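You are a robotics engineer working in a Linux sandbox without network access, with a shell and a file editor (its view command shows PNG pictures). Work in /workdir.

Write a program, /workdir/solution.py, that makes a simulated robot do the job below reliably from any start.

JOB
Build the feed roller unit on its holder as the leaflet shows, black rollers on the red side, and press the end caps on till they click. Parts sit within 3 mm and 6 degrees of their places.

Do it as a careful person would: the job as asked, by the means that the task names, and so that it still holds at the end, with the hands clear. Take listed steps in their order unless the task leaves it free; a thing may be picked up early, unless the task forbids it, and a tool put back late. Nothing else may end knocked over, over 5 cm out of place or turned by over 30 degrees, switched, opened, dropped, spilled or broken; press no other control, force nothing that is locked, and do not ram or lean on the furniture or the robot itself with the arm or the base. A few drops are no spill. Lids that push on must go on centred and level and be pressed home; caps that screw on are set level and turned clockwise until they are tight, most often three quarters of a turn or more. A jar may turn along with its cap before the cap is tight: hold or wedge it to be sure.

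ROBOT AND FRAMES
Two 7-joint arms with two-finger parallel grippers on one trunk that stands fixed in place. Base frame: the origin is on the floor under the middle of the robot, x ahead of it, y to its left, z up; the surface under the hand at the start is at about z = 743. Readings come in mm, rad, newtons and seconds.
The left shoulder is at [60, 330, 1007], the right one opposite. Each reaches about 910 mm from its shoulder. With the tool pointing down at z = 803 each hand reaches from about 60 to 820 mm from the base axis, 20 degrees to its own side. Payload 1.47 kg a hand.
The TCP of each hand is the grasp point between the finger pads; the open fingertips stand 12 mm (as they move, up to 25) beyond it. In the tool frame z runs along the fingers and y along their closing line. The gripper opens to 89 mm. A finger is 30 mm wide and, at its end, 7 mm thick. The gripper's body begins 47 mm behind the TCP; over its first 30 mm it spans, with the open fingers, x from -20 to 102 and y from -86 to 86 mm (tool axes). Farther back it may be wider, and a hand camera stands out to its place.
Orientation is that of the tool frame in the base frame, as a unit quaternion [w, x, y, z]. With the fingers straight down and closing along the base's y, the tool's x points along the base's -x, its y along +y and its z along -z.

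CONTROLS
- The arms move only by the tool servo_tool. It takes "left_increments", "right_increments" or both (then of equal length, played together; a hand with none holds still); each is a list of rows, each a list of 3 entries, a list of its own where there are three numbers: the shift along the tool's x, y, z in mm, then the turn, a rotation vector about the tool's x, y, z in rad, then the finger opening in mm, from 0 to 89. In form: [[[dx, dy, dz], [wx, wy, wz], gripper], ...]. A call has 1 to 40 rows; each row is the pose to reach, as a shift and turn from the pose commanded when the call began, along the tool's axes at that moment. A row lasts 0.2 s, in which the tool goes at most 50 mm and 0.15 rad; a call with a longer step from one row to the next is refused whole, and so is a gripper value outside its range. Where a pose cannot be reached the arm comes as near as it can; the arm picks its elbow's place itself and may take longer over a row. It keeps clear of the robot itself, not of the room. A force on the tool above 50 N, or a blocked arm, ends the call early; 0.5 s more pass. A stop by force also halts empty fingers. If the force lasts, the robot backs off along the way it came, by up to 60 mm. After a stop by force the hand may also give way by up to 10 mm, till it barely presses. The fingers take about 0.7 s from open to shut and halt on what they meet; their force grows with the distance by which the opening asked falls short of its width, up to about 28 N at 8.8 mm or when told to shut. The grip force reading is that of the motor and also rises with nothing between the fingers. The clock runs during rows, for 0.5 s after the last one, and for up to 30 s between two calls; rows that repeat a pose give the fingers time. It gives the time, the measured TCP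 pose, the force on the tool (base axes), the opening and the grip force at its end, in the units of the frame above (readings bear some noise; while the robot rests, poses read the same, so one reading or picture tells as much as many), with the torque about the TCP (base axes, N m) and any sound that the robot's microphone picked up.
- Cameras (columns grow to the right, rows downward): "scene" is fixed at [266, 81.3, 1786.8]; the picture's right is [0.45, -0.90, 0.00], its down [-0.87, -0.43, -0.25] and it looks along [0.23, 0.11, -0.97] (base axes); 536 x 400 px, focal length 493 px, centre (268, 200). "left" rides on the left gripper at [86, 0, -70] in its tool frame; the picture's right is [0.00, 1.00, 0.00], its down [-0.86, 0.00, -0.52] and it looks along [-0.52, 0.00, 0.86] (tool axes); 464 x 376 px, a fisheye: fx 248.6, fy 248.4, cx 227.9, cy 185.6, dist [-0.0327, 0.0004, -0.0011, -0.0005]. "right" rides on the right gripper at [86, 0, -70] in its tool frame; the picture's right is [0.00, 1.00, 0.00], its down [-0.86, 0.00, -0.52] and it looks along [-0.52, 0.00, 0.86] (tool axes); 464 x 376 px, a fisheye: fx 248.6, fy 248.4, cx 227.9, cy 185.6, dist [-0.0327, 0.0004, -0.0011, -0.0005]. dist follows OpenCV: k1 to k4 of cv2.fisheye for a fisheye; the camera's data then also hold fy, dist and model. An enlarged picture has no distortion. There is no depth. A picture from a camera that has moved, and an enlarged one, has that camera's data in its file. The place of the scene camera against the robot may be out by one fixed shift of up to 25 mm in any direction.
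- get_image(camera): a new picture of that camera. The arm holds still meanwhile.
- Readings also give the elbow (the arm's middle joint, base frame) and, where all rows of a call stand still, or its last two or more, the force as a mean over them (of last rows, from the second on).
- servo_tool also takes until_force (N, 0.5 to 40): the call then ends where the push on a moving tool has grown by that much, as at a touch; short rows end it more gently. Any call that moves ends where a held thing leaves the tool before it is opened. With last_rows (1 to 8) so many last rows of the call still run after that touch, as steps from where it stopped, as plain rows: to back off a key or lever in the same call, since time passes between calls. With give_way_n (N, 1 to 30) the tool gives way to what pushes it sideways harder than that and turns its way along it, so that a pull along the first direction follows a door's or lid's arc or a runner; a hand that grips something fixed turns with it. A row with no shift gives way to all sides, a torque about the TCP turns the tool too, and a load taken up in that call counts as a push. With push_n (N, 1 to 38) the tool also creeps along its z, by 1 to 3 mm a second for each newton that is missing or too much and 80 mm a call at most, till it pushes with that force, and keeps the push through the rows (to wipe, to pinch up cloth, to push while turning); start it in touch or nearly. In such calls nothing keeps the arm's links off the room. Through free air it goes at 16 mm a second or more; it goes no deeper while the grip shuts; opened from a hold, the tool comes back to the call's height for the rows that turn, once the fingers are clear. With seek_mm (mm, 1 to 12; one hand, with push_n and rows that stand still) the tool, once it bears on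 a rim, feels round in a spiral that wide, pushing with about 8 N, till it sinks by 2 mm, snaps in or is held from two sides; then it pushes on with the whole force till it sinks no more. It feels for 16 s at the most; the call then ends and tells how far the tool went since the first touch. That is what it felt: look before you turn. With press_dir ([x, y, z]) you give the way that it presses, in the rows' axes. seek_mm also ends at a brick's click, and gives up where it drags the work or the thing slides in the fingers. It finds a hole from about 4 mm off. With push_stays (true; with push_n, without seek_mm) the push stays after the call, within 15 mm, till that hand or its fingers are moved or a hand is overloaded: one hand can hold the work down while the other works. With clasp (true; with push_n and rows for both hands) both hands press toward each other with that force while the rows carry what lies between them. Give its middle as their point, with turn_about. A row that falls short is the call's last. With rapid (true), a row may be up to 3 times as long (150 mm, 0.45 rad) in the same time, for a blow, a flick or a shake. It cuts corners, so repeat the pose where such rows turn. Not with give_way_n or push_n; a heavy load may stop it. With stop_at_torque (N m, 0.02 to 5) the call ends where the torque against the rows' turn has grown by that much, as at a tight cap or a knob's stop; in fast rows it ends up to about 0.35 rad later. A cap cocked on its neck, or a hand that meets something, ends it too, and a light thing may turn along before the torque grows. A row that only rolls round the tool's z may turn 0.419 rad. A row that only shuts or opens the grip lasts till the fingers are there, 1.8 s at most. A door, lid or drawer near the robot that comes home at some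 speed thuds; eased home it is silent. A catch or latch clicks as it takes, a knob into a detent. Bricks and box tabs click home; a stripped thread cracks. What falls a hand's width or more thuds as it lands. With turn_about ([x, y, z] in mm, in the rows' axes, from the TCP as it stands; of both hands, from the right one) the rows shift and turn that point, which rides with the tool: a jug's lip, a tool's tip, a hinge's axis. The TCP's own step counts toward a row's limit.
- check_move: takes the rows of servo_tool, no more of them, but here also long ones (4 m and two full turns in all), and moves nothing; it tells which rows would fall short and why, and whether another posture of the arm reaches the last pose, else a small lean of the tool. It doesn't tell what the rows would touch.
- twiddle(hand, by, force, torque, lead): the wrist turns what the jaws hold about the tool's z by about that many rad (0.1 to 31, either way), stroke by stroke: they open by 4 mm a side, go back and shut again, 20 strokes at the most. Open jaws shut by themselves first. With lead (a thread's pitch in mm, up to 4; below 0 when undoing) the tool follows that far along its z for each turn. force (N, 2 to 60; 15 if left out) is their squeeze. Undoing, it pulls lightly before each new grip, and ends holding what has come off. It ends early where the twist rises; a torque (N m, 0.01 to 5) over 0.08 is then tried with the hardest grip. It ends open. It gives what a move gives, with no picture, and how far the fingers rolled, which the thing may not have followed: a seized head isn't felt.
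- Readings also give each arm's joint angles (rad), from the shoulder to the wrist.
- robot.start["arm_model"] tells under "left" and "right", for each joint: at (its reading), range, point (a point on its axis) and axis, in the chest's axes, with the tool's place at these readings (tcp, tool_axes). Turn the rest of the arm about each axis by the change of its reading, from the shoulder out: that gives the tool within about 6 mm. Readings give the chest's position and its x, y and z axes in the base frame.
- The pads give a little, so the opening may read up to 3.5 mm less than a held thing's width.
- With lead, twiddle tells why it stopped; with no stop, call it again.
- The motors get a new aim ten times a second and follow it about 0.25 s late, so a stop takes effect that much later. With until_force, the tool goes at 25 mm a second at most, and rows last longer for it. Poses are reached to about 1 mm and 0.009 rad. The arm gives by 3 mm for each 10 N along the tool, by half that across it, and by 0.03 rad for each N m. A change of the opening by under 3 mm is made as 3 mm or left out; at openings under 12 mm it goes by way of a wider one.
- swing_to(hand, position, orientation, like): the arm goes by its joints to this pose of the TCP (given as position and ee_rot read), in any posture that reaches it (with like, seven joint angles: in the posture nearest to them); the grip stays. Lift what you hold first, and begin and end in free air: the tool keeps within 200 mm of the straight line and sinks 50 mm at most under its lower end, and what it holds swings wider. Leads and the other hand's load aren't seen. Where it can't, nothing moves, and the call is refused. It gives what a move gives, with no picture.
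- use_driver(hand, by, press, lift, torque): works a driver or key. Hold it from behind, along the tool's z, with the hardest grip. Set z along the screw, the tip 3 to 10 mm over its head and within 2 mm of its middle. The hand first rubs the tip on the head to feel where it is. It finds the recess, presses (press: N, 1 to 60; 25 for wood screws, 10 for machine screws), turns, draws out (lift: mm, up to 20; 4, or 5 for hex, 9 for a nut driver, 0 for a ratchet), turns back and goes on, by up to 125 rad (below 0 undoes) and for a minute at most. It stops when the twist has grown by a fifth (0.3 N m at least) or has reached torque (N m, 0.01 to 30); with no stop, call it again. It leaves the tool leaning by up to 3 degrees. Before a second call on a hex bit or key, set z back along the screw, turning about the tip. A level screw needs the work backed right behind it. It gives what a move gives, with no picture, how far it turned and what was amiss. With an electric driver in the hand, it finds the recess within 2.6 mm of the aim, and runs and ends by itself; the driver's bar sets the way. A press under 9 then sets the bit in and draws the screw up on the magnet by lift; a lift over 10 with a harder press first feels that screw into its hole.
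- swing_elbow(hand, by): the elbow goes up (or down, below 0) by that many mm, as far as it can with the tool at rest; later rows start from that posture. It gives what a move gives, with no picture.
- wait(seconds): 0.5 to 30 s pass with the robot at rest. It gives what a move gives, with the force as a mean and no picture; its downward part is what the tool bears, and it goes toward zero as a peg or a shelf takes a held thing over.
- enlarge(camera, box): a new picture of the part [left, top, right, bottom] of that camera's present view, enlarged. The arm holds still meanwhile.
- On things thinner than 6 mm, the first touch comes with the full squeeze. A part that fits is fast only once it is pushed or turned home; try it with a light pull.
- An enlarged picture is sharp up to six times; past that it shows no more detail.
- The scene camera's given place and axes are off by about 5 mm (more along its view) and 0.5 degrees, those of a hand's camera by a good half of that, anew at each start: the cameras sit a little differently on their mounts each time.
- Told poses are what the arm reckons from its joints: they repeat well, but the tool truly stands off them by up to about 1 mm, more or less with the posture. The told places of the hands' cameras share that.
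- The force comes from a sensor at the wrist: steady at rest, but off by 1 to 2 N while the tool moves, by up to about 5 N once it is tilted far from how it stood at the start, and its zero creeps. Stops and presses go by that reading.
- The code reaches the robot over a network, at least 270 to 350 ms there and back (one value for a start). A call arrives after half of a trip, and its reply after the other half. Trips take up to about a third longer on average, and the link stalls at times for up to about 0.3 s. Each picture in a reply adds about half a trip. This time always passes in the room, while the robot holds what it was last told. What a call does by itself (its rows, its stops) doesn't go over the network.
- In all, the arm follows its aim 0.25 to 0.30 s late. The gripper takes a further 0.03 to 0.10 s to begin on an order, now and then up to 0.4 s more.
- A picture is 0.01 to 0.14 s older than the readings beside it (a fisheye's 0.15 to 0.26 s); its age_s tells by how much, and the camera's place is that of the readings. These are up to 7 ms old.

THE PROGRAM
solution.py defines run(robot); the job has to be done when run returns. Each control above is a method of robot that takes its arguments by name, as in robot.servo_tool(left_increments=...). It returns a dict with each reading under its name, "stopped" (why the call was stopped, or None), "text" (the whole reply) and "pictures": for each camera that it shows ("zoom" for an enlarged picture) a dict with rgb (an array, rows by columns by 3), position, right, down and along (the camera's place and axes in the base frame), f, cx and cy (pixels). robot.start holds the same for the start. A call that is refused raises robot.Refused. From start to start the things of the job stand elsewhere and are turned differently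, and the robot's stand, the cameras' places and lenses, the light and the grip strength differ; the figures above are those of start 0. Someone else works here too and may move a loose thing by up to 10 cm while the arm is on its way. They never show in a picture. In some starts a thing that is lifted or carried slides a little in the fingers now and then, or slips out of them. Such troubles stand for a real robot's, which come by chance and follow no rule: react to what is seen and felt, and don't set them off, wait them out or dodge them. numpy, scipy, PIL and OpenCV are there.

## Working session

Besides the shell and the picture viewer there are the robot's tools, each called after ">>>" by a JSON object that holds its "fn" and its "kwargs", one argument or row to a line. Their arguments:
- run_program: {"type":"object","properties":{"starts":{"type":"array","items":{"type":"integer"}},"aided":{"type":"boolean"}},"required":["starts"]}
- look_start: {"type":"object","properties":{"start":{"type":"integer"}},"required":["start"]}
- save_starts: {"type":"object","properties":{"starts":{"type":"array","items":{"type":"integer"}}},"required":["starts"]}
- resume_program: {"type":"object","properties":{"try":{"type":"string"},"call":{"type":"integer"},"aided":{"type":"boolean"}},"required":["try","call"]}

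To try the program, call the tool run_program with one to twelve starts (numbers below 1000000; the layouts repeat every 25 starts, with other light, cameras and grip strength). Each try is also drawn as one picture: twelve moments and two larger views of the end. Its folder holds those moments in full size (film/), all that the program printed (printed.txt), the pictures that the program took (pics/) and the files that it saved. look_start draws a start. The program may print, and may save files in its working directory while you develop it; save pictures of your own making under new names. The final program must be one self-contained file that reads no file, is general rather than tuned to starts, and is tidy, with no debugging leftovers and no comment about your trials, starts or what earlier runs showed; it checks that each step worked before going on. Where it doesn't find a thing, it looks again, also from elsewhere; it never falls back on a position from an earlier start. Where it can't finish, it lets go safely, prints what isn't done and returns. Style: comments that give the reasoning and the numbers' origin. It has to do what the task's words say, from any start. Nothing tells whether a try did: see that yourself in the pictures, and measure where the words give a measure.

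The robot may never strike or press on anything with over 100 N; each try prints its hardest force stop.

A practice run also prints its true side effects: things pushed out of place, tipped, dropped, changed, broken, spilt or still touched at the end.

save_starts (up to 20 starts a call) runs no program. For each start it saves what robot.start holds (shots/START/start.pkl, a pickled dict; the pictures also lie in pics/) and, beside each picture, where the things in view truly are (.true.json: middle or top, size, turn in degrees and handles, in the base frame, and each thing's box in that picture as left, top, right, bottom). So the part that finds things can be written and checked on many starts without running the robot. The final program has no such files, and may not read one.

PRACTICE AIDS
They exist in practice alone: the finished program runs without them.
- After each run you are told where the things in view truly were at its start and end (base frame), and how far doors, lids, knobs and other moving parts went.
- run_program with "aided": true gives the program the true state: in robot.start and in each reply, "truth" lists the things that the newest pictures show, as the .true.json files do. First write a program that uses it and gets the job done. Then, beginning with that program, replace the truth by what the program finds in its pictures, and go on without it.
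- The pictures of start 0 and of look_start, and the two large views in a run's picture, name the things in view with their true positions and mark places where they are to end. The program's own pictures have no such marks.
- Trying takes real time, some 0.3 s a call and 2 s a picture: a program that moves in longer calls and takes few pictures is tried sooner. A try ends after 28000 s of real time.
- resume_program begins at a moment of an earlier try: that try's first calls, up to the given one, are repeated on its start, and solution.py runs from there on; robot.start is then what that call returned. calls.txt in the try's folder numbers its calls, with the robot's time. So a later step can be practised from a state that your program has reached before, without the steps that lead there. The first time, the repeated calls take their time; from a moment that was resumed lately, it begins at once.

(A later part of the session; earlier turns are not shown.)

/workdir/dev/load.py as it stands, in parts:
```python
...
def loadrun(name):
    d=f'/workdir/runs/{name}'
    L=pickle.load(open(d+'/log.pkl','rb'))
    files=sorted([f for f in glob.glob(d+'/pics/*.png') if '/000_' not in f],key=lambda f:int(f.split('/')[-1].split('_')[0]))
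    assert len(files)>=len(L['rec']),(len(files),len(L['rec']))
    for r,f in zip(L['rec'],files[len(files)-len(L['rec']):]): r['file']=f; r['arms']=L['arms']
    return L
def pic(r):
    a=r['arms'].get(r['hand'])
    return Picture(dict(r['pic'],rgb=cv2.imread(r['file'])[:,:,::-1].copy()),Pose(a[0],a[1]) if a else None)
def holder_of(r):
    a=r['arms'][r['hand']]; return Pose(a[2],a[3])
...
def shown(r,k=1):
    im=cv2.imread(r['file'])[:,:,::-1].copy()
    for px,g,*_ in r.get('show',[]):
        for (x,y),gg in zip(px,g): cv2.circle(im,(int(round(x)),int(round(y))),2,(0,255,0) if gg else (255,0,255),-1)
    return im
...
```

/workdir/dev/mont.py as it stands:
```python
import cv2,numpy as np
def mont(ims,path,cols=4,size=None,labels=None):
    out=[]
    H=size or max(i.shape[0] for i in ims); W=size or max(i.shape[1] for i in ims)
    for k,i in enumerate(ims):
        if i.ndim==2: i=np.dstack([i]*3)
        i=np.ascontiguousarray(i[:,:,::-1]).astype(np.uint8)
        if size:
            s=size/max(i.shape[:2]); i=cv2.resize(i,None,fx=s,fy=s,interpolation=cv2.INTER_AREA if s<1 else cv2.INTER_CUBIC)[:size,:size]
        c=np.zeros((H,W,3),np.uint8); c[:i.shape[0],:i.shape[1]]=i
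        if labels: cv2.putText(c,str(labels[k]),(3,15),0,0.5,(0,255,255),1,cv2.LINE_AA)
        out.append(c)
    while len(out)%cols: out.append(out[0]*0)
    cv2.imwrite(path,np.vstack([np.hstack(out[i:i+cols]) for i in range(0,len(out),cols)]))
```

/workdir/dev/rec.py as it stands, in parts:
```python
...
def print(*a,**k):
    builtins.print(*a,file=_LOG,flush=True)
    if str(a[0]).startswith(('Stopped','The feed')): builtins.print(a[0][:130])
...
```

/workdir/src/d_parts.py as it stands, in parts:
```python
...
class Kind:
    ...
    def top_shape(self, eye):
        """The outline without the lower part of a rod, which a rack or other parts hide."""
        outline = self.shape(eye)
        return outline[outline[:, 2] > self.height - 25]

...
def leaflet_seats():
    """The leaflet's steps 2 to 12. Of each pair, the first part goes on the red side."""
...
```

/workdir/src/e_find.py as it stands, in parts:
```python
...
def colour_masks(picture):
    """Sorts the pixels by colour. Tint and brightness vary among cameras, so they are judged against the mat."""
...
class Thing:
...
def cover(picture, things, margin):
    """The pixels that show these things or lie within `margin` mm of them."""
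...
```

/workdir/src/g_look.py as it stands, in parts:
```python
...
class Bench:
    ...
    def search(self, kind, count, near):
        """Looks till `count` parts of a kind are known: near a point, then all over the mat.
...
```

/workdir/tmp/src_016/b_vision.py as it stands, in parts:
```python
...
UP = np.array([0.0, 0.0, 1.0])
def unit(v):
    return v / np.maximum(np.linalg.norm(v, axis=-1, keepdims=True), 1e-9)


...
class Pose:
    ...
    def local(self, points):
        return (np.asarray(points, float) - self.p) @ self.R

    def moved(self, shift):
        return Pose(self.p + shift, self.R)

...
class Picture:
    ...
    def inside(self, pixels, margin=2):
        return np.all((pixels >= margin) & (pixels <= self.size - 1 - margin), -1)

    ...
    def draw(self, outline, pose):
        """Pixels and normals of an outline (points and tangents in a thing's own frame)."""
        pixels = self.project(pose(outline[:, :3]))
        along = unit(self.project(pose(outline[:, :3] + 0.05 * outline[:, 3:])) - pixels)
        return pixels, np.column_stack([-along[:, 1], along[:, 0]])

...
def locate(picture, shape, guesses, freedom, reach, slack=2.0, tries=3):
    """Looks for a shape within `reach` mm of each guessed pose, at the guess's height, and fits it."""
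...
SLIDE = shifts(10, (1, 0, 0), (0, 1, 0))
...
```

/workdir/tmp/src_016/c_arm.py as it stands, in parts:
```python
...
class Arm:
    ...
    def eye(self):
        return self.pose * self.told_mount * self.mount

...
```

View /workdir/tmp/a.png

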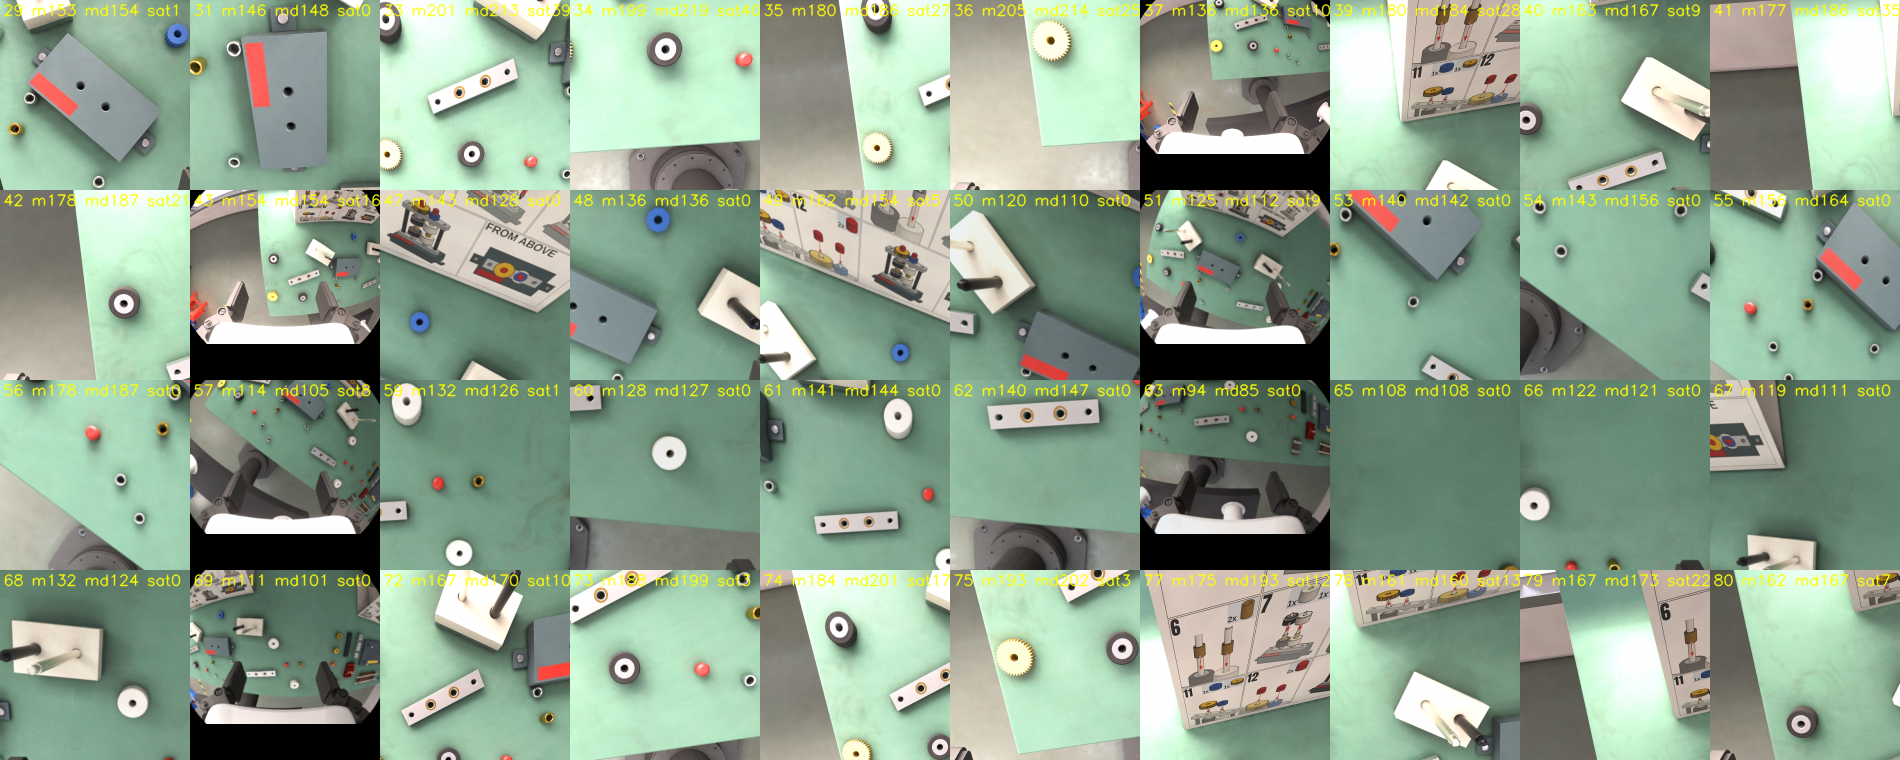

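```bash
cd /workdir; grep -n -B42 "shaft does not go on" runs/017_start57/log.txt | cut -c1-125 | head -24; for f in runs/01[467]*/log.txt; do grep SURVEY $f | grep -o "('" | wc -l; done | tr '\n' ' '; cd dev; cat > q.py <<'E'
from load import *
R=[r for r in loadrun('017_start57')['rec'] if r['tag']=='held shaft'][:4]
for n in (55,60): R+=[r for r in loadrun('017_start%d'%n)['rec'] if 'short steel' in r['tag'] and 'inspect' in r['tag']]
mont([shown(r) for r in R],'/workdir/tmp/a.png',6,310,['%d %s %.2f'%(r['n'],r['tag'][:11],r['show'][0][1].mean()) for r in R])
E
python3 q.py
```

```text
53-    . 93 servo l 2 {} [576.4 -73.7 770.3] F [0.  0.1 0.6] w 38.0 0.0 q [ 0.64  0.87  0.03  1.33 -0.03  0.95  0.32] 
54-    . 94 servo l 4 {} [576.1 -73.8 808.1] F [-0.3 -0.3  0.2] w 38.0 0.1 q [ 0.64  0.81  0.03  1.31 -0.03  1.02  0.32] 
55-SEAT step 2: shaft on the red side left [743.47 244.3  881.8    6.18   0.12] [644.28  83.93 875.8    5.92   0.12] 0 2.5 t 
56-    . 95 servo l 18 {} [744.7 245.1 980.7] F [0.1 0.  0.2] w 31.3 0.1 q [ 0.18  0.73 -0.12  0.98  0.09  1.31 -0.02] 
57-  look [745.02 243.04 757.  ] [-0.01 -1.09  0.  ] 0.9
58-    . 97 servo l 4 {} [743.4 243.2 942.5] F [ 0.  -0.1  0. ] w 31.3 0.1 q [ 0.2   0.72 -0.12  1.12  0.08  1.18 -0.01] 
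59-  look [744.82 243.69 757.  ] [-0.2   0.65  0.  ] 0.86
60-    . 99 servo l 1 {} [744.1 243.1 938.9] F [-0.2  0.3  0.3] w 31.3 0.0 q [ 0.19  0.73 -0.11  1.11  0.09  1.19 -0.02] 
61-    . 100 servo l 16 {'until_force': 5.0} [743.2 243.7 881.3] F [-0.1 -0.1  0.2] w 31.3 0.1 q [ 0.2   0.75 -0.11  1.24  0.
62-    . 101 servo l 2 {} [743.3 243.7 881.6] F [ 0.2 -0.2  0.2] w 8.7 28.0 q [ 0.2   0.75 -0.11  1.24  0.08  1.02 -0.03] 
63-    . 102 servo l 5 {} [742.7 243.9 911.3] F [ 0.2  0.  -0.4] w 8.7 28.3 q [ 0.2   0.73 -0.11  1.2   0.08  1.09 -0.02] 
64-    . 103 servo l 15 {} [644.7  84.  925.4] F [ 0.2 -0.5 -0.2] w 8.7 27.9 q [ 0.41  0.5  -0.01  1.52 -0.    1.    0.03] 
65-  held [ 0.13  0.05 -0.06] 0.0 0.86
66-  holder [ 0.01  0.26 -0.1 ] 0.9
67-    . 106 servo l 4 {} [643.9  84.3 902.1] F [ 0.  -0.4 -0.5] w 8.7 28.3 q [ 0.41  0.52 -0.01  1.55 -0.    0.95  0.03] 
68-    . 107 servo l 2 {} [644.5  84.2 898.8] F [-0.1 -0.2 -0.5] w 8.7 28.1 q [ 0.4   0.52 -0.01  1.56  0.01  0.94  0.03] 
69-    . 108 servo l 11 {'until_force': 5.0} [644.   84.2 882.9] F [ 0.  -0.3 -0.6] w 8.7 27.5 q [ 0.41  0.53 -0.01  1.59 -0.
70-    . 109 servo l 1 {'until_force': 10.0} [644.3  83.7 878.6] F [ 0.7 -0.3 -0.4] w 8.7 27.6 q [ 0.41  0.55 -0.01  1.58 -0.
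71-    . 110 servo l 5 {'until_force': 5.0} [644.1  84.5 876.9] F [0.2 0.5 3.1] w 8.7 28.3 q [ 0.4   0.55 -0.01  1.59  0.    
72-  put left 1.1 planned 0
73-    . 111 servo l 2 {} [644.2  84.6 874.3] F [ 0.3 -0.2  0.3] w 16.8 0.2 q [ 0.4   0.55 -0.01  1.59  0.    0.87  0.03] 
74-    . 112 servo l 5 {} [644.1  84.8 944.4] F [-0.1 -0.3  0. ] w 16.8 0.0 q [ 0.4   0.48 -0.    1.49  0.    1.04  0.03] 
75-    . 113 servo l 12 {} [494.7 147.2 957.7] F [ 0.3 -0.2  0.1] w 88.8 0.1 q [ 0.28  0.02  0.12  2.05 -0.01  1.08 -1.01] 
76-  seated [0.9  0.01 0.98] 0.92
20 18 18 18 18 18 18 19 18 19 18 19 18 18 18 20 18 19 18 18 18 18 18 18 17 19 
```

View /workdir/tmp/a.png

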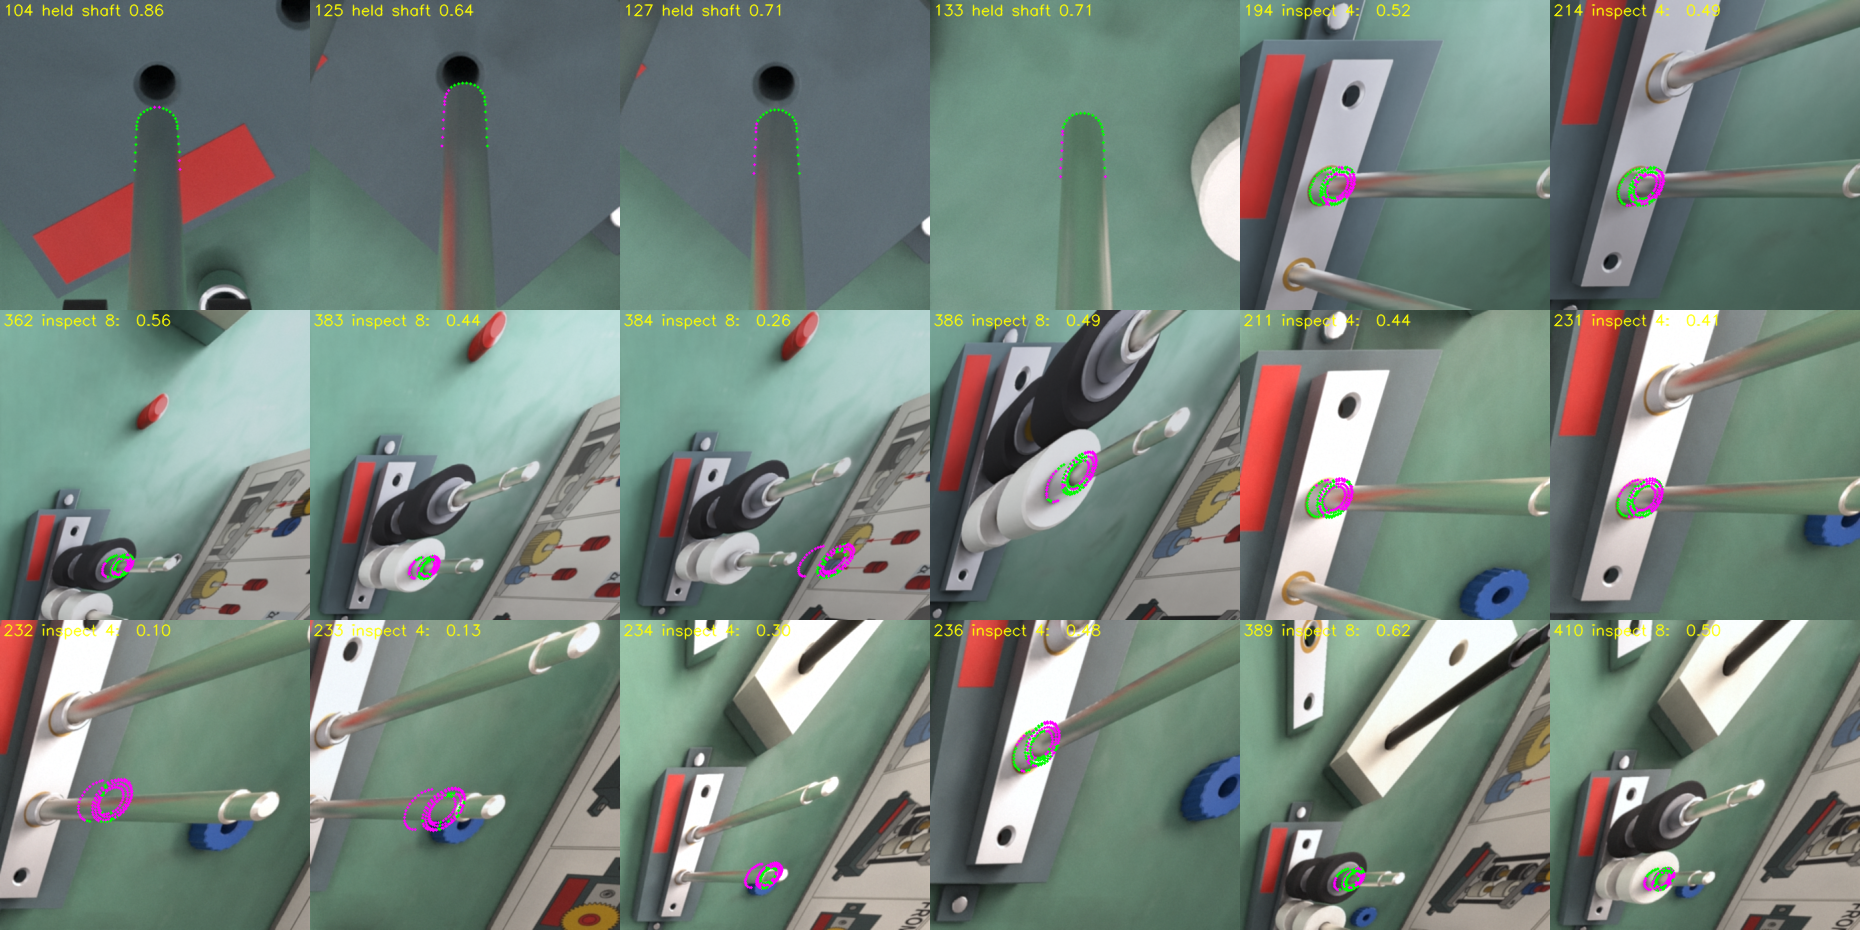

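```bash
cd /workdir && sed -n 77,125p runs/017_start57/log.txt | cut -c1-200; grep -h "^  held" runs/01[1467]*/log.txt | python3 -c "
import sys,re,numpy as np
v=np.array([list(map(float,re.findall(r'-?\d+\.?\d*',l))) for l in sys.stdin]); np.set_printoptions(suppress=True)
print(len(v)); print(v[(np.abs(v[:,2])>1.5)|(np.abs(v[:,3])>2)|(np.abs(v[:,0])>2)])"
```

```text
SEAT step 2: shaft on the plain side right [ 717.53 -181.01  881.8     6.44    0.12] [649.95  42.05 876.6    7.22   0.12] 0 2.9 t 228.3
    . 115 servo l 21 {} [ 431.4  600.4 1024.8] F [ 0.3 -0.1  0.3] w 88.8 0.1 q [-0.29 -0.07 -0.33  1.95 -0.02  1.26 -0.02] 
    . 116 servo r 18 {} [ 719.2 -182.3  982.8] F [ 0.4  0.4 -0.3] w 30.8 0.0 q [ 0.45  0.68 -0.37  1.11  0.24  1.27 -0.04] 
  look [ 718.39 -180.55  757.  ] [-0.69  0.22  0.  ] 0.93
    . 118 servo r 4 {} [ 716.6 -181.   943. ] F [ 0.5  0.6 -0.1] w 30.8 0.0 q [ 0.46  0.67 -0.36  1.23  0.24  1.15 -0.05] 
  look [ 718.43 -180.52  757.  ] [0.04 0.03 0.  ] 0.92
    . 120 servo r 1 {} [ 717.7 -180.8  938. ] F [0.4 0.7 0. ] w 30.8 0.0 q [ 0.46  0.68 -0.36  1.23  0.24  1.15 -0.05] 
    . 121 servo r 16 {'until_force': 5.0} [ 716.7 -180.8  881.2] F [ 0.4  0.5 -0.1] w 30.8 0.0 q [ 0.49  0.72 -0.38  1.34  0.29  1.01 -0.08] 
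    . 122 servo r 2 {} [ 716.8 -180.9  881.5] F [0.5 0.4 0.1] w 8.7 27.5 q [ 0.49  0.72 -0.38  1.34  0.29  1.01 -0.08] 
    . 123 servo r 5 {} [ 716.4 -180.9  911.7] F [ 0.3  0.3 -1. ] w 8.7 27.7 q [ 0.48  0.69 -0.38  1.29  0.27  1.08 -0.07] 
    . 124 servo r 18 {} [649.5  41.5 925.1] F [ 0.3  0.3 -0.9] w 8.7 28.3 q [ 0.67  0.79 -0.21  1.06  0.21  1.2  -0.48] 
  held [ 3.88  0.19 -5.03] -1.1 0.68
    . 126 servo r 11 {} [649.5  41.1 932.2] F [ 0.2  0.3 -0.7] w 8.7 27.8 q [ 0.65  0.8  -0.18  1.01  0.18  1.25 -0.47] 
  held [-0.37 -0.47 -0.05] 0.0 0.71
  holder [0.09 0.16 0.28] 0.81
    . 129 servo r 4 {} [649.2  42.2 911. ] F [0.5 0.7 4. ] w 8.7 27.5 q [ 0.65  0.81 -0.18  1.06  0.18  1.19 -0.46] 
    . 130 servo r 2 {} [649.9  42.3 910.9] F [-0.3  0.4 10.1] w 8.7 27.8 q [ 0.65  0.81 -0.17  1.06  0.18  1.19 -0.47] 
    . 131 servo r 6 {} [649.1  41.8 931.6] F [ 0.4  0.3 -1. ] w 8.7 28.0 q [ 0.64  0.81 -0.17  1.    0.17  1.26 -0.46] 
Trying again, since the shaft does not go on.
    . 132 servo r 16 {} [ 492.4 -123.5  910. ] F [ 0.3  0.2 -0.8] w 8.7 28.1 q [ 0.77  0.03 -0.33  2.2   0.01  0.81  0.02] 
  held [-0.94  0.48 -0.06] 0.0 0.71
    . 134 servo r 2 {} [ 495.8 -122.9  885.1] F [-0.1  0.2  2.4] w 8.7 28.3 q [ 0.76  0.09 -0.32  2.22  0.04  0.74  0.  ] 
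    . 135 servo r 6 {'until_force': 5.0} [ 496.2 -122.5  885. ] F [0.6 0.3 0.4] w 8.7 28.2 q [ 0.76  0.08 -0.32  2.23  0.03  0.73  0.  ] stopped in row 3 (right hand): the force on the tool changed by
    . 136 servo r 2 {} [ 494.7 -123.2  885. ] F [ 0.2  0.5 -0.1] w 30.8 0.0 q [ 0.76  0.08 -0.32  2.23  0.03  0.73  0.01] 
    . 137 servo r 5 {} [ 495.3 -123.   947. ] F [0.4 0.3 0. ] w 30.8 0.1 q [ 0.76 -0.01 -0.31  2.15 -0.01  0.9   0.04]  heard: thud
    . 138 servo r 16 {} [ 428.8 -600.  1023.6] F [0.7 0.2 0.1] w 30.8 0.0 q [ 0.24 -0.1  -0.84  1.95 -0.08  1.26  0.03] 
    . 139 servo l 14 {} [ 601.6  228.4 1036.9] F [ 0.2 -0.3  0.2] w 88.8 0.1 q [ 0.1   0.05  0.08  1.85 -0.    0.98  0.  ] 
RACK 0.99
ROD pillar [0.24 0.32 0.  ] 0.77
ROD shaft [6.46 2.25 0.  ] 0.1
    . 143 servo l 13 {} [ 428.9  600.8 1025.1] F [-0.1 -0.3  0.3] w 88.8 0.2 q [-0.29 -0.08 -0.33  1.96 -0.02  1.26 -0.02] 
    . 144 servo r 15 {} [ 574.3 -179.7 1035.7] F [ 0.   0.6 -0.3] w 88.8 0.1 q [ 0.65  0.   -0.36  1.92 -0.01  0.97  0.01] 
RACK 0.98
ROD pillar [3.96 7.78 0.  ] 0.09
ROD pillar [0.07 0.21 0.  ] 0.69
    . 148 servo r 8 {} [ 436.  -150.1 1034.9] F [-0.2  0.8 -0.2] w 88.8 0.1 q [ 0.75 -0.42 -0.27  2.32 -0.14  0.98  0.12] 
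STRAY shaft [-22.38 328.81   0.  ] [0.0, 0.0]
STRAY shaft [-102.06  113.16    0.  ] [0.22, 0.87]
STRAY shaft [-163.57  305.73    0.  ] [0.0, 0.0]
STRAY shaft [  0.33 261.76   0.  ] [0.01, 0.01]
STRAY shaft [-123.87  140.74    0.  ] [0.0, 0.0]
STRAY shaft [-155.14  262.12    0.  ] [0.01, 0.01]
STRAY shaft [-141.97  161.27    0.  ] [0.0, 0.0]
    . 160 servo r 7 {} [ 494.5  -86.4 1035.5] F [ 0.   0.6 -0.2] w 88.8 0.0 q [ 0.8  -0.13 -0.28  2.06 -0.04  0.96  0.03] 
STRAY shaft [-102.07  113.55    0.  ] [0.18, 0.86]
RELAY shaft left [113.42  -0.    21.59] [577.46 -25.43 771.09   4.     0.  ] [512.84 284.51 771.09  -1.41   0.  ] 8.6
    . 162 servo r 15 {} [ 428.6 -600.6 1026.8] F [0.4 0.1 0.1] w 88.8 0.0 q [ 0.3  -0.12 -0.88  1.95 -0.1   1.26  0.06] 
    . 163 servo l 23 {} [ 577.3  -13.3 1025.1] F [0.2 0.3 0.6] w 30.8 0.0 q [ 0.41  0.56  0.28  1.13 -0.15  1.48 -1.56] 
    . 164 servo l 8 {} [576.7 -24.9 845.2] F [ 0.1  0.  -0.2] w 30.8 0.1 q [ 0.39  0.67  0.28  1.47 -0.2   1.03 -1.56] 
628
[[ -0.21  -0.02  -0.66  -3.     0.78]
 [ -0.6   -0.18  -1.99   0.8    0.92]
 [ -0.87   0.12  -1.7    0.8    0.92]
 [ -1.12   0.19  -1.6    1.1    0.87]
 [ -1.01   0.04  -1.8    0.2    0.87]
 [ -0.96  -0.1   -1.55  -0.3    0.84]
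 [  2.01   0.32   0.05  -0.7    0.89]
 [ -1.18  -0.83  -1.67   0.2    0.92]
 [  0.89   0.02   1.51   0.1    0.92]
 [ -1.17   0.03  -1.92   0.8    0.89]
 [ -0.2    0.16   2.86   0.5    0.9 ]
 [  0.69   0.23   1.61   0.5    0.88]
 [ -1.64   0.66  -2.34   1.     0.74]
 [ -1.04  -0.5   -1.6    0.2    0.88]
 [ -0.11  -0.72  -1.52  -0.2    0.88]
 [ -0.8   -1.36  -1.78  -0.2    0.91]
 [ -0.03  -0.17  -2.09   0.1    0.89]
 [ -2.09  -0.55  -0.82   0.6    0.91]
 [ -1.25  -0.27  -1.67  -0.6    0.9 ]
 [ -1.54   0.04  -1.93   0.1    0.9 ]
 [ -2.98  -1.02  -0.05  -0.3    0.78]
 [  0.91  -0.09  -0.1   -3.     0.86]
 [-25.84   0.45   0.04  16.9    0.69]
 [  0.98  -0.16   1.69   0.2    0.88]
 [  2.19   0.09   0.82   0.1    0.94]
 [  0.98  -0.13   1.72   0.     0.8 ]
 [  0.76  -0.23   1.64  -0.3    0.85]
 [  0.16  -0.05   1.77   0.     0.86]
 [  0.92  -0.34   2.01  -0.4    0.84]
 [ -1.97  -0.15  -3.66  -4.7    0.82]
 [ -0.64  -0.27  -1.56  -0.1    0.85]
 [ -1.05  -1.01  -1.69   0.8    0.9 ]
 [ -0.81  -0.69  -1.74   0.     0.86]
 [ -0.86  -0.88  -1.75   0.9    0.84]
 [ -1.88  -0.7   -2.81   0.6    0.87]
 [ -1.06  -1.18  -2.     0.4    0.92]
 [ -3.81  -0.2   -0.65   1.8    0.79]
 [ -0.76   0.29  -1.51   0.7    0.89]
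 [ -1.27   0.12  -1.54   0.5    0.85]
 [  3.88   0.19  -5.03  -1.1    0.68]
 [ -0.92   0.08  -1.85   0.6    0.9 ]
 [  0.74   0.06   2.26  -0.8    0.94]
 [  0.46  -0.39   1.75  -0.4    0.89]
 [ -0.71   0.22  -3.72   1.7    0.86]
 [ -1.14   0.08  -1.66   0.2    0.86]
 [  0.01   0.33  -2.07  -0.     0.96]]
```

```bash
cd /workdir; cd dev; cat > t_seat.py <<'E'
from load import *
from multiprocessing import Pool
seats=leaflet_seats()
def thr(kind):
    def f(eye):
        o=kind.top_shape(eye); t=unit(eye[:2])
        return o if kind.is_rod else o[(o[:,:2]@t>0)|(np.abs(o[:,0]*t[1]-o[:,1]*t[0])>4.5)]
    return f
def one(d):
    out=[]; done=set()
    for r in loadrun(d)['rec']:
        if not r['tag'].startswith('inspect') or r['tag'] in done: continue
        done.add(r['tag'])
        i=[k for k,s in enumerate(seats) if 'inspect '+s.name[5:]==r['tag']][0]; P=pic(r); H=holder_of(r)
        for j in range(i,min(i+3,22)):
            s=seats[j]; home=s.pose(H); k=s.kind
            if j>i and (s.z>seats[i].z+seats[i].kind.height+1 or not P.inside(P.draw(k.top_shape(home.local(P.eye.p)),home)[0]).mean()>0.9): continue
            g=[home.moved(h*UP) for h in np.arange(0,30,3)]
            res=[]
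            for sh in (k.top_shape,thr(k)):
                pose,sup=locate(P,sh,g,SLIDE,2.5,slack=2.5)
                ray = pose([0, 0, k.height]) - P.eye.p
                top = P.eye.p + ray * ((home.p - P.eye.p)[:2] @ ray[:2]) / (ray[:2] @ ray[:2])
                res+=[sup,top[2]-k.height-home.p[2]]
            out.append((s.name.split(' on ')[0],j==i,*res))
    return out
ds=[d.split('/')[-1] for d in sorted(glob.glob('/workdir/runs/01[47]*'))]
with Pool(2) as p: O=sum(p.map(one,ds),[])
for n in dict.fromkeys(o[0] for o in O):
    for t in (True,False):
        v=np.array([o[2:] for o in O if o[0]==n and o[1]==t])
        if len(v): print(n[:24].ljust(24),'there ' if t else 'absent',len(v),np.percentile(v[:,0],[0,50,100]),np.percentile(v[:,2],[0,50,100]),'h',np.percentile(v[:,1],[0,100]),np.percentile(v[:,3],[0,100]))
E
time python3 t_seat.py; cd ..; python3 - <<'E'
import glob,re,numpy as np
np.set_printoptions(suppress=True,precision=2)
V=[]
for f in glob.glob('runs/01[147]*/log.txt'):
    cur=None
    for l in open(f):
        if l.startswith('SEAT'):
            cur=None
            if re.search('shaft|pillar',l):
                b=re.findall(r'\[(.*?)\]',l); cur=float(b[1].split()[4])
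        if l.startswith('  held') and cur is not None:
            V.append([cur]+list(map(float,re.findall(r'-?\d+\.?\d*',l)))); cur=None
V=np.array(V)
for lean in np.unique(V[:,0]):
    v=V[V[:,0]==lean]; print(lean,len(v),np.sort(v[:,1])[[0,min(1,len(v)-1),len(v)//2,-min(2,len(v)),-1]],v[:,5].min())
E
```

```text
-0.99 2 [-3.81 -0.94 -0.94 -3.81 -0.94] 0.79
-0.0 57 [-1.59 -1.49  0.    1.72  2.01] 0.68
0.12 20 [-1.64 -1.2   0.13  1.64  3.88] 0.68
0.24 12 [-1.11 -0.75  0.39  0.63  0.64] 0.86
0.37 7 [-0.86 -0.66 -0.06  1.03  1.07] 0.85
0.49 2 [-0.56 -0.32 -0.32 -0.56 -0.32] 0.81
0.61 2 [0.26 0.5  0.5  0.26 0.5 ] 0.96multiprocessing.pool.RemoteTraceback: 
"""
Traceback (most recent call last):
  File "/workdir/dev/t_seat.py", line 16, in one
    s=seats[j]; home=s.pose(H); k=s.kind
      ~~~~~^^^
IndexError: list index out of range
"""

The above exception was the direct cause of the following exception:

Traceback (most recent call last):
  File "/workdir/dev/t_seat.py", line 28, in <module>
    with Pool(2) as p: O=sum(p.map(one,ds),[])
                             ~~~~~^^^^^^^^
IndexError: list index out of range

real	0m37.603s
user	0m46.022s
sys	0m17.005s
```

```bash
cd /workdir/dev; sed -i 's/min(i+3,22)/min(i+3,len(seats))/' t_seat.py; time python3 t_seat.py
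```

```text
step 2: shaft            there  39 [0.78 0.86 0.97] [0.78 0.86 0.97] h [-1.21  1.5 ] [-1.21  1.5 ]
step 3: bearing plate    there  19 [0.66 0.71 0.77] [0.66 0.71 0.76] h [-1.56  1.8 ] [-1.56  1.79]
step 3: bearing plate    absent 12 [0.14 0.2  0.22] [0.14 0.19 0.21] h [-3.89 27.18] [-3.89 27.17]
step 4: short steel spac there  38 [0.42 0.56 0.65] [0.58 0.74 0.86] h [-2.47  2.23] [-2.48  2.22]
step 4: short steel spac absent 68 [0.14 0.38 0.59] [0.16 0.46 0.74] h [-7.86  2.51] [-7.44  8.83]
step 5: black roller     there  19 [0.61 0.67 0.75] [0.7  0.77 0.87] h [-2.61  1.98] [-2.61  1.98]
step 5: black roller     absent 32 [0.05 0.08 0.11] [0.06 0.08 0.11] h [-2.96 28.09] [-2.87 23.79]
step 5: white roller     there  19 [0.61 0.69 0.76] [0.71 0.82 0.89] h [-2.16  2.33] [-2.16  2.33]
step 5: white roller     absent 38 [0.07 0.1  0.13] [0.08 0.11 0.15] h [-2.98 25.61] [-2.98 25.16]
step 6: long brass space there  37 [0.54 0.61 0.68] [0.7  0.8  0.88] h [-2.34  2.46] [-2.35  2.46]
step 6: long brass space absent 76 [0.1  0.15 0.26] [0.14 0.19 0.34] h [-5.73 30.68] [-3.18 30.56]
step 7: black roller     there  18 [0.57 0.68 0.72] [0.65 0.77 0.81] h [-2.48  1.88] [-2.48  1.87]
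step 7: black roller     absent 21 [0.05 0.08 0.13] [0.05 0.07 0.15] h [-2.34 30.96] [-3.19 30.51]
step 7: white roller     there  18 [0.65 0.71 0.75] [0.76 0.83 0.88] h [-1.86  2.31] [-1.86  2.31]
step 7: white roller     absent 34 [0.07 0.11 0.17] [0.07 0.11 0.18] h [-3.5  29.98] [-5.2  28.34]
step 8: short steel spac there  36 [0.41 0.57 0.66] [0.56 0.69 0.83] h [-2.28  2.29] [-2.28  1.73]
step 8: short steel spac absent 62 [0.14 0.21 0.34] [0.15 0.24 0.38] h [-4.66 28.83] [-4.49 28.66]
step 9: pillar           there  36 [0.57 0.71 0.84] [0.57 0.71 0.84] h [-3.26  2.09] [-3.26  2.09]
step 9: pillar           absent 45 [0.   0.1  0.46] [0.   0.1  0.46] h [-3.81 30.86] [-3.81 30.86]
step 10: bearing plate   there  18 [0.59 0.72 0.82] [0.58 0.72 0.82] h [-0.91  1.38] [-0.92  1.38]
step 11: yellow gear     there  17 [0.71 0.77 0.83] [0.83 0.93 1.  ] h [-1.91  1.99] [-1.15  2.37]
step 11: yellow gear     absent 18 [0.25 0.45 0.6 ] [0.4  0.53 0.64] h [ 0.82 28.84] [ 0.31 29.32]
step 11: blue wheel      there  17 [0.61 0.75 0.8 ] [0.82 0.92 1.  ] h [-1.18  2.26] [-1.24  1.98]
step 11: blue wheel      absent 35 [0.28 0.39 0.5 ] [0.31 0.45 0.62] h [-3.19 28.92] [-3.61 29.81]
step 12: end cap         there  34 [0.8  0.89 0.94] [0.76 0.89 0.96] h [0.76 4.08] [0.82 4.07]
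step 12: end cap         absent 52 [0.2  0.35 0.56] [0.18 0.34 0.57] h [ 0.2  29.96] [ 0.69 29.96]
real	1m13.280s
user	1m44.201s
sys	0m38.431s
```

```bash
cd /workdir/dev; python3 - <<'E'
s=open('t_seat.py').read()
s=s.replace("for sh in (k.top_shape,thr(k)):","for sh in (thr(k),):")
s=s.replace("res+=[sup,top[2]-k.height-home.p[2]]","h=top[2]-k.height-home.p[2]; m=colour_masks(P); res+=[sup*(h>-4),h,np.any([m[c] for c in k.colours],0)[cover(P,[Thing(k,pose)],0)].mean(),h]")
open('t_seat.py','w').write(s)
E
time python3 t_seat.py 2>&1 | cut -c1-90
```

```text
step 2: shaft            there  39 [0.78 0.86 0.97] [0.14 0.34 0.61] h [-1.21  1.5 ] [-1.2
step 3: bearing plate    there  19 [0.66 0.71 0.76] [0.75 0.79 0.91] h [-1.56  1.79] [-1.5
step 3: bearing plate    absent 12 [0.14 0.19 0.21] [0.59 0.87 0.95] h [-3.89 27.17] [-3.8
step 4: short steel spac there  38 [0.58 0.74 0.86] [0.88 0.93 0.99] h [-2.48  2.22] [-2.4
step 4: short steel spac absent 68 [0.   0.24 0.74] [0.22 0.68 0.89] h [-7.44  8.83] [-7.4
step 5: black roller     there  19 [0.7  0.77 0.87] [0.81 0.84 0.87] h [-2.61  1.98] [-2.6
step 5: black roller     absent 32 [0.06 0.08 0.11] [0.34 0.59 0.78] h [-2.87 23.79] [-2.8
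step 5: white roller     there  19 [0.71 0.82 0.89] [0.95 0.98 0.99] h [-2.16  2.33] [-2.1
step 5: white roller     absent 38 [0.08 0.11 0.15] [0.46 0.79 0.87] h [-2.98 25.16] [-2.9
step 6: long brass space there  37 [0.7  0.8  0.88] [0.74 0.79 0.83] h [-2.35  2.46] [-2.3
step 6: long brass space absent 76 [0.14 0.19 0.34] [0.   0.   0.19] h [-3.18 30.56] [-3.1
step 7: black roller     there  18 [0.65 0.77 0.81] [0.74 0.81 0.85] h [-2.48  1.87] [-2.4
step 7: black roller     absent 21 [0.05 0.07 0.15] [0.1  0.2  0.46] h [-3.19 30.51] [-3.1
step 7: white roller     there  18 [0.76 0.83 0.88] [0.95 0.97 0.98] h [-1.86  2.31] [-1.8
step 7: white roller     absent 34 [0.   0.11 0.18] [0.08 0.27 0.47] h [-5.2  28.34] [-5.2
step 8: short steel spac there  36 [0.56 0.69 0.83] [0.45 0.94 1.  ] h [-2.28  1.73] [-2.2
step 8: short steel spac absent 62 [0.   0.24 0.38] [0.12 0.62 1.  ] h [-4.49 28.66] [-4.4
step 9: pillar           there  36 [0.57 0.71 0.84] [0.54 0.77 0.96] h [-3.26  2.09] [-3.2
step 9: pillar           absent 45 [0.   0.1  0.46] [0.   0.14 0.39] h [-3.81 30.86] [-3.8
step 10: bearing plate   there  18 [0.58 0.72 0.82] [0.69 0.71 0.79] h [-0.92  1.38] [-0.9
step 11: yellow gear     there  17 [0.83 0.93 1.  ] [0.68 0.96 0.97] h [-1.15  2.37] [-1.1
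step 11: yellow gear     absent 18 [0.4  0.53 0.64] [0.01 0.04 0.1 ] h [ 0.31 29.32] [ 0.3
step 11: blue wheel      there  17 [0.82 0.92 1.  ] [0.78 0.81 0.87] h [-1.24  1.98] [-1.2
step 11: blue wheel      absent 35 [0.31 0.45 0.62] [0.   0.   0.05] h [-3.61 29.81] [-3.6
step 12: end cap         there  34 [0.76 0.89 0.96] [0.45 0.68 0.87] h [0.82 4.07] [0.82 4
step 12: end cap         absent 52 [0.18 0.34 0.57] [0.   0.   0.07] h [ 0.69 29.96] [ 0.6
real	0m37.398s
user	1m4.463s
sys	0m9.186s
```

```bash
cd /workdir/dev; sed -e 's/\.mean(),h\]/.mean(),m["gold"][cover(P,[Thing(k,pose)],0)].mean()]/' -e 's/            if j>i and/            if k is not STEEL: continue\n            if j>i and/' t_seat.py > q.py; cat >> q.py <<'E'
print(np.array([o[2:] for o in O if not o[1] and o[2]>0.42]))
E
python3 q.py
```

```text
step 4: short steel spac there  38 [0.58 0.74 0.86] [0.88 0.93 0.99] h [-2.48  2.22] [0.   0.03]
step 4: short steel spac absent 68 [0.   0.24 0.74] [0.22 0.68 0.89] h [-7.44  8.83] [0.   0.38]
step 8: short steel spac there  36 [0.56 0.69 0.83] [0.45 0.94 1.  ] h [-2.28  1.73] [0. 0.]
step 8: short steel spac absent 62 [0.   0.24 0.38] [0.12 0.62 1.  ] h [-4.49 28.66] [0.   0.06]
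[[ 0.47 -3.37  0.62  0.28]
 [ 0.59 -3.61  0.71  0.26]
 [ 0.45 -3.68  0.65  0.34]
 [ 0.66 -2.38  0.68  0.36]
 [ 0.63 -3.31  0.74  0.3 ]
 [ 0.47 -2.88  0.77  0.28]
 [ 0.61 -1.66  0.72  0.32]
 [ 0.52 -3.95  0.66  0.33]
 [ 0.59 -2.81  0.68  0.32]
 [ 0.56 -3.61  0.64  0.36]
 [ 0.74 -1.3   0.66  0.34]
 [ 0.44 -3.83  0.78  0.18]
 [ 0.6  -2.84  0.58  0.34]
 [ 0.51 -3.74  0.71  0.31]
 [ 0.59 -3.78  0.7   0.32]
 [ 0.49 -3.39  0.71  0.27]
 [ 0.63 -3.52  0.74  0.25]
 [ 0.55 -2.81  0.61  0.32]
 [ 0.58 -3.    0.64  0.31]
 [ 0.57 -2.79  0.67  0.29]
 [ 0.54 -3.57  0.66  0.33]
 [ 0.62 -0.35  0.71  0.29]
 [ 0.66 -3.72  0.68  0.33]
 [ 0.55 -3.7   0.66  0.33]
 [ 0.63 -1.5   0.76  0.25]
 [ 0.65 -1.78  0.73  0.28]]
```

```bash
cd /workdir/dev; sed -e 's/\.mean(),h\]/.mean(),max(m[c][cover(P,[Thing(k,pose)],0)].mean() for c in ("gold","red","blue") if c not in k.colours)]/' t_seat.py > q.py; python3 q.py | grep there
```

```text
step 2: shaft            there  39 [0.78 0.86 0.97] [0.14 0.34 0.61] h [-1.21  1.5 ] [0.   0.09]
step 3: bearing plate    there  19 [0.66 0.71 0.76] [0.75 0.79 0.91] h [-1.56  1.79] [0.03 0.05]
step 4: short steel spac there  38 [0.58 0.74 0.86] [0.88 0.93 0.99] h [-2.48  2.22] [0.   0.08]
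step 5: black roller     there  19 [0.7  0.77 0.87] [0.81 0.84 0.87] h [-2.61  1.98] [0. 0.]
step 5: white roller     there  19 [0.71 0.82 0.89] [0.95 0.98 0.99] h [-2.16  2.33] [0. 0.]
step 6: long brass space there  37 [0.7  0.8  0.88] [0.74 0.79 0.83] h [-2.35  2.46] [0. 0.]
step 7: black roller     there  18 [0.65 0.77 0.81] [0.74 0.81 0.85] h [-2.48  1.87] [0.   0.03]
step 7: white roller     there  18 [0.76 0.83 0.88] [0.95 0.97 0.98] h [-1.86  2.31] [0.   0.01]
step 8: short steel spac there  36 [0.56 0.69 0.83] [0.45 0.94 1.  ] h [-2.28  1.73] [0. 0.]
step 9: pillar           there  36 [0.57 0.71 0.84] [0.54 0.77 0.96] h [-3.26  2.09] [0.   0.06]
step 10: bearing plate   there  18 [0.58 0.72 0.82] [0.69 0.71 0.79] h [-0.92  1.38] [0.02 0.04]
step 11: yellow gear     there  17 [0.83 0.93 1.  ] [0.68 0.96 0.97] h [-1.15  2.37] [0. 0.]
step 11: blue wheel      there  17 [0.82 0.92 1.  ] [0.78 0.81 0.87] h [-1.24  1.98] [0. 0.]
step 12: end cap         there  34 [0.76 0.89 0.96] [0.45 0.68 0.87] h [0.82 4.07] [0.   0.11]
```

```bash
cd /workdir; python3 - <<'E'
import glob,collections
need={'end cap':2,'bearing':2,'black r':2,'short s':4,'rack':2,'blue wh':1,'long br':2,'white r':2,'yellow ':1}
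mins=collections.defaultdict(list)
for f in sorted(glob.glob('runs/01[467]*/log.txt')):
    for l in open(f):
        if l.startswith('SURVEY'):
            S=eval(l[7:])
            for k,n in need.items():
                v=sorted([s for s in S if s[0]==k],key=lambda s:-s[2])
                mins[k]+=[s[2] for s in v[:n]]
                if len(v)!=n: print(f[5:17],k,[s[1:] for s in v])
for k,v in mins.items(): print(k,sorted(v)[:6])
E
```

```text
014_start26/ short s [([724.0, 75.0], 0.77), ([516.0, 189.0], 0.71), ([649.0, 125.0], 0.71), ([455.0, 385.0], 0.56), ([591.0, -114.0], 0.5)]
014_start26/ rack [([515.0, 273.0], 0.89), ([653.0, -124.0], 0.8), ([285.0, 150.0], 0.48)]
014_start49/ short s [([793.0, -30.0], 0.74), ([739.0, 4.0], 0.73), ([765.0, -177.0], 0.73), ([457.0, -30.0], 0.72), ([736.0, -87.0], 0.48)]
016_start11/ short s [([556.0, -128.0], 0.75), ([589.0, -175.0], 0.67), ([713.0, -243.0], 0.65), ([598.0, -45.0], 0.64), ([591.0, -317.0], 0.56)]
016_start13/ rack [([669.0, 100.0], 0.95), ([673.0, -280.0], 0.9), ([281.0, -383.0], 0.48)]
017_start51/ short s [([724.0, 75.0], 0.76), ([650.0, 125.0], 0.76), ([517.0, 190.0], 0.7), ([455.0, 386.0], 0.68), ([594.0, -115.0], 0.63)]
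017_start51/ rack [([653.0, -124.0], 0.92), ([515.0, 274.0], 0.85), ([287.0, 149.0], 0.49)]
017_start53/ white r [([681.0, -183.0], 0.63), ([593.0, -223.0], 0.55), ([532.0, 445.0], 0.36)]
017_start60/ yellow  []
017_start61/ short s [([599.0, -45.0], 0.74), ([556.0, -128.0], 0.74), ([713.0, -243.0], 0.67), ([589.0, -176.0], 0.66), ([590.0, -317.0], 0.61)]
end cap [0.6, 0.67, 0.69, 0.72, 0.75, 0.77]
bearing [0.69, 0.71, 0.72, 0.74, 0.75, 0.77]
black r [0.68, 0.68, 0.68, 0.68, 0.69, 0.69]
short s [0.54, 0.56, 0.64, 0.64, 0.64, 0.64]
rack [0.45, 0.61, 0.62, 0.65, 0.74, 0.75]
blue wh [0.36, 0.38, 0.39, 0.41, 0.45, 0.47]
long br [0.64, 0.66, 0.66, 0.67, 0.68, 0.69]
white r [0.49, 0.51, 0.52, 0.52, 0.53, 0.53]
yellow  [0.34, 0.36, 0.36, 0.45, 0.47, 0.48]
```

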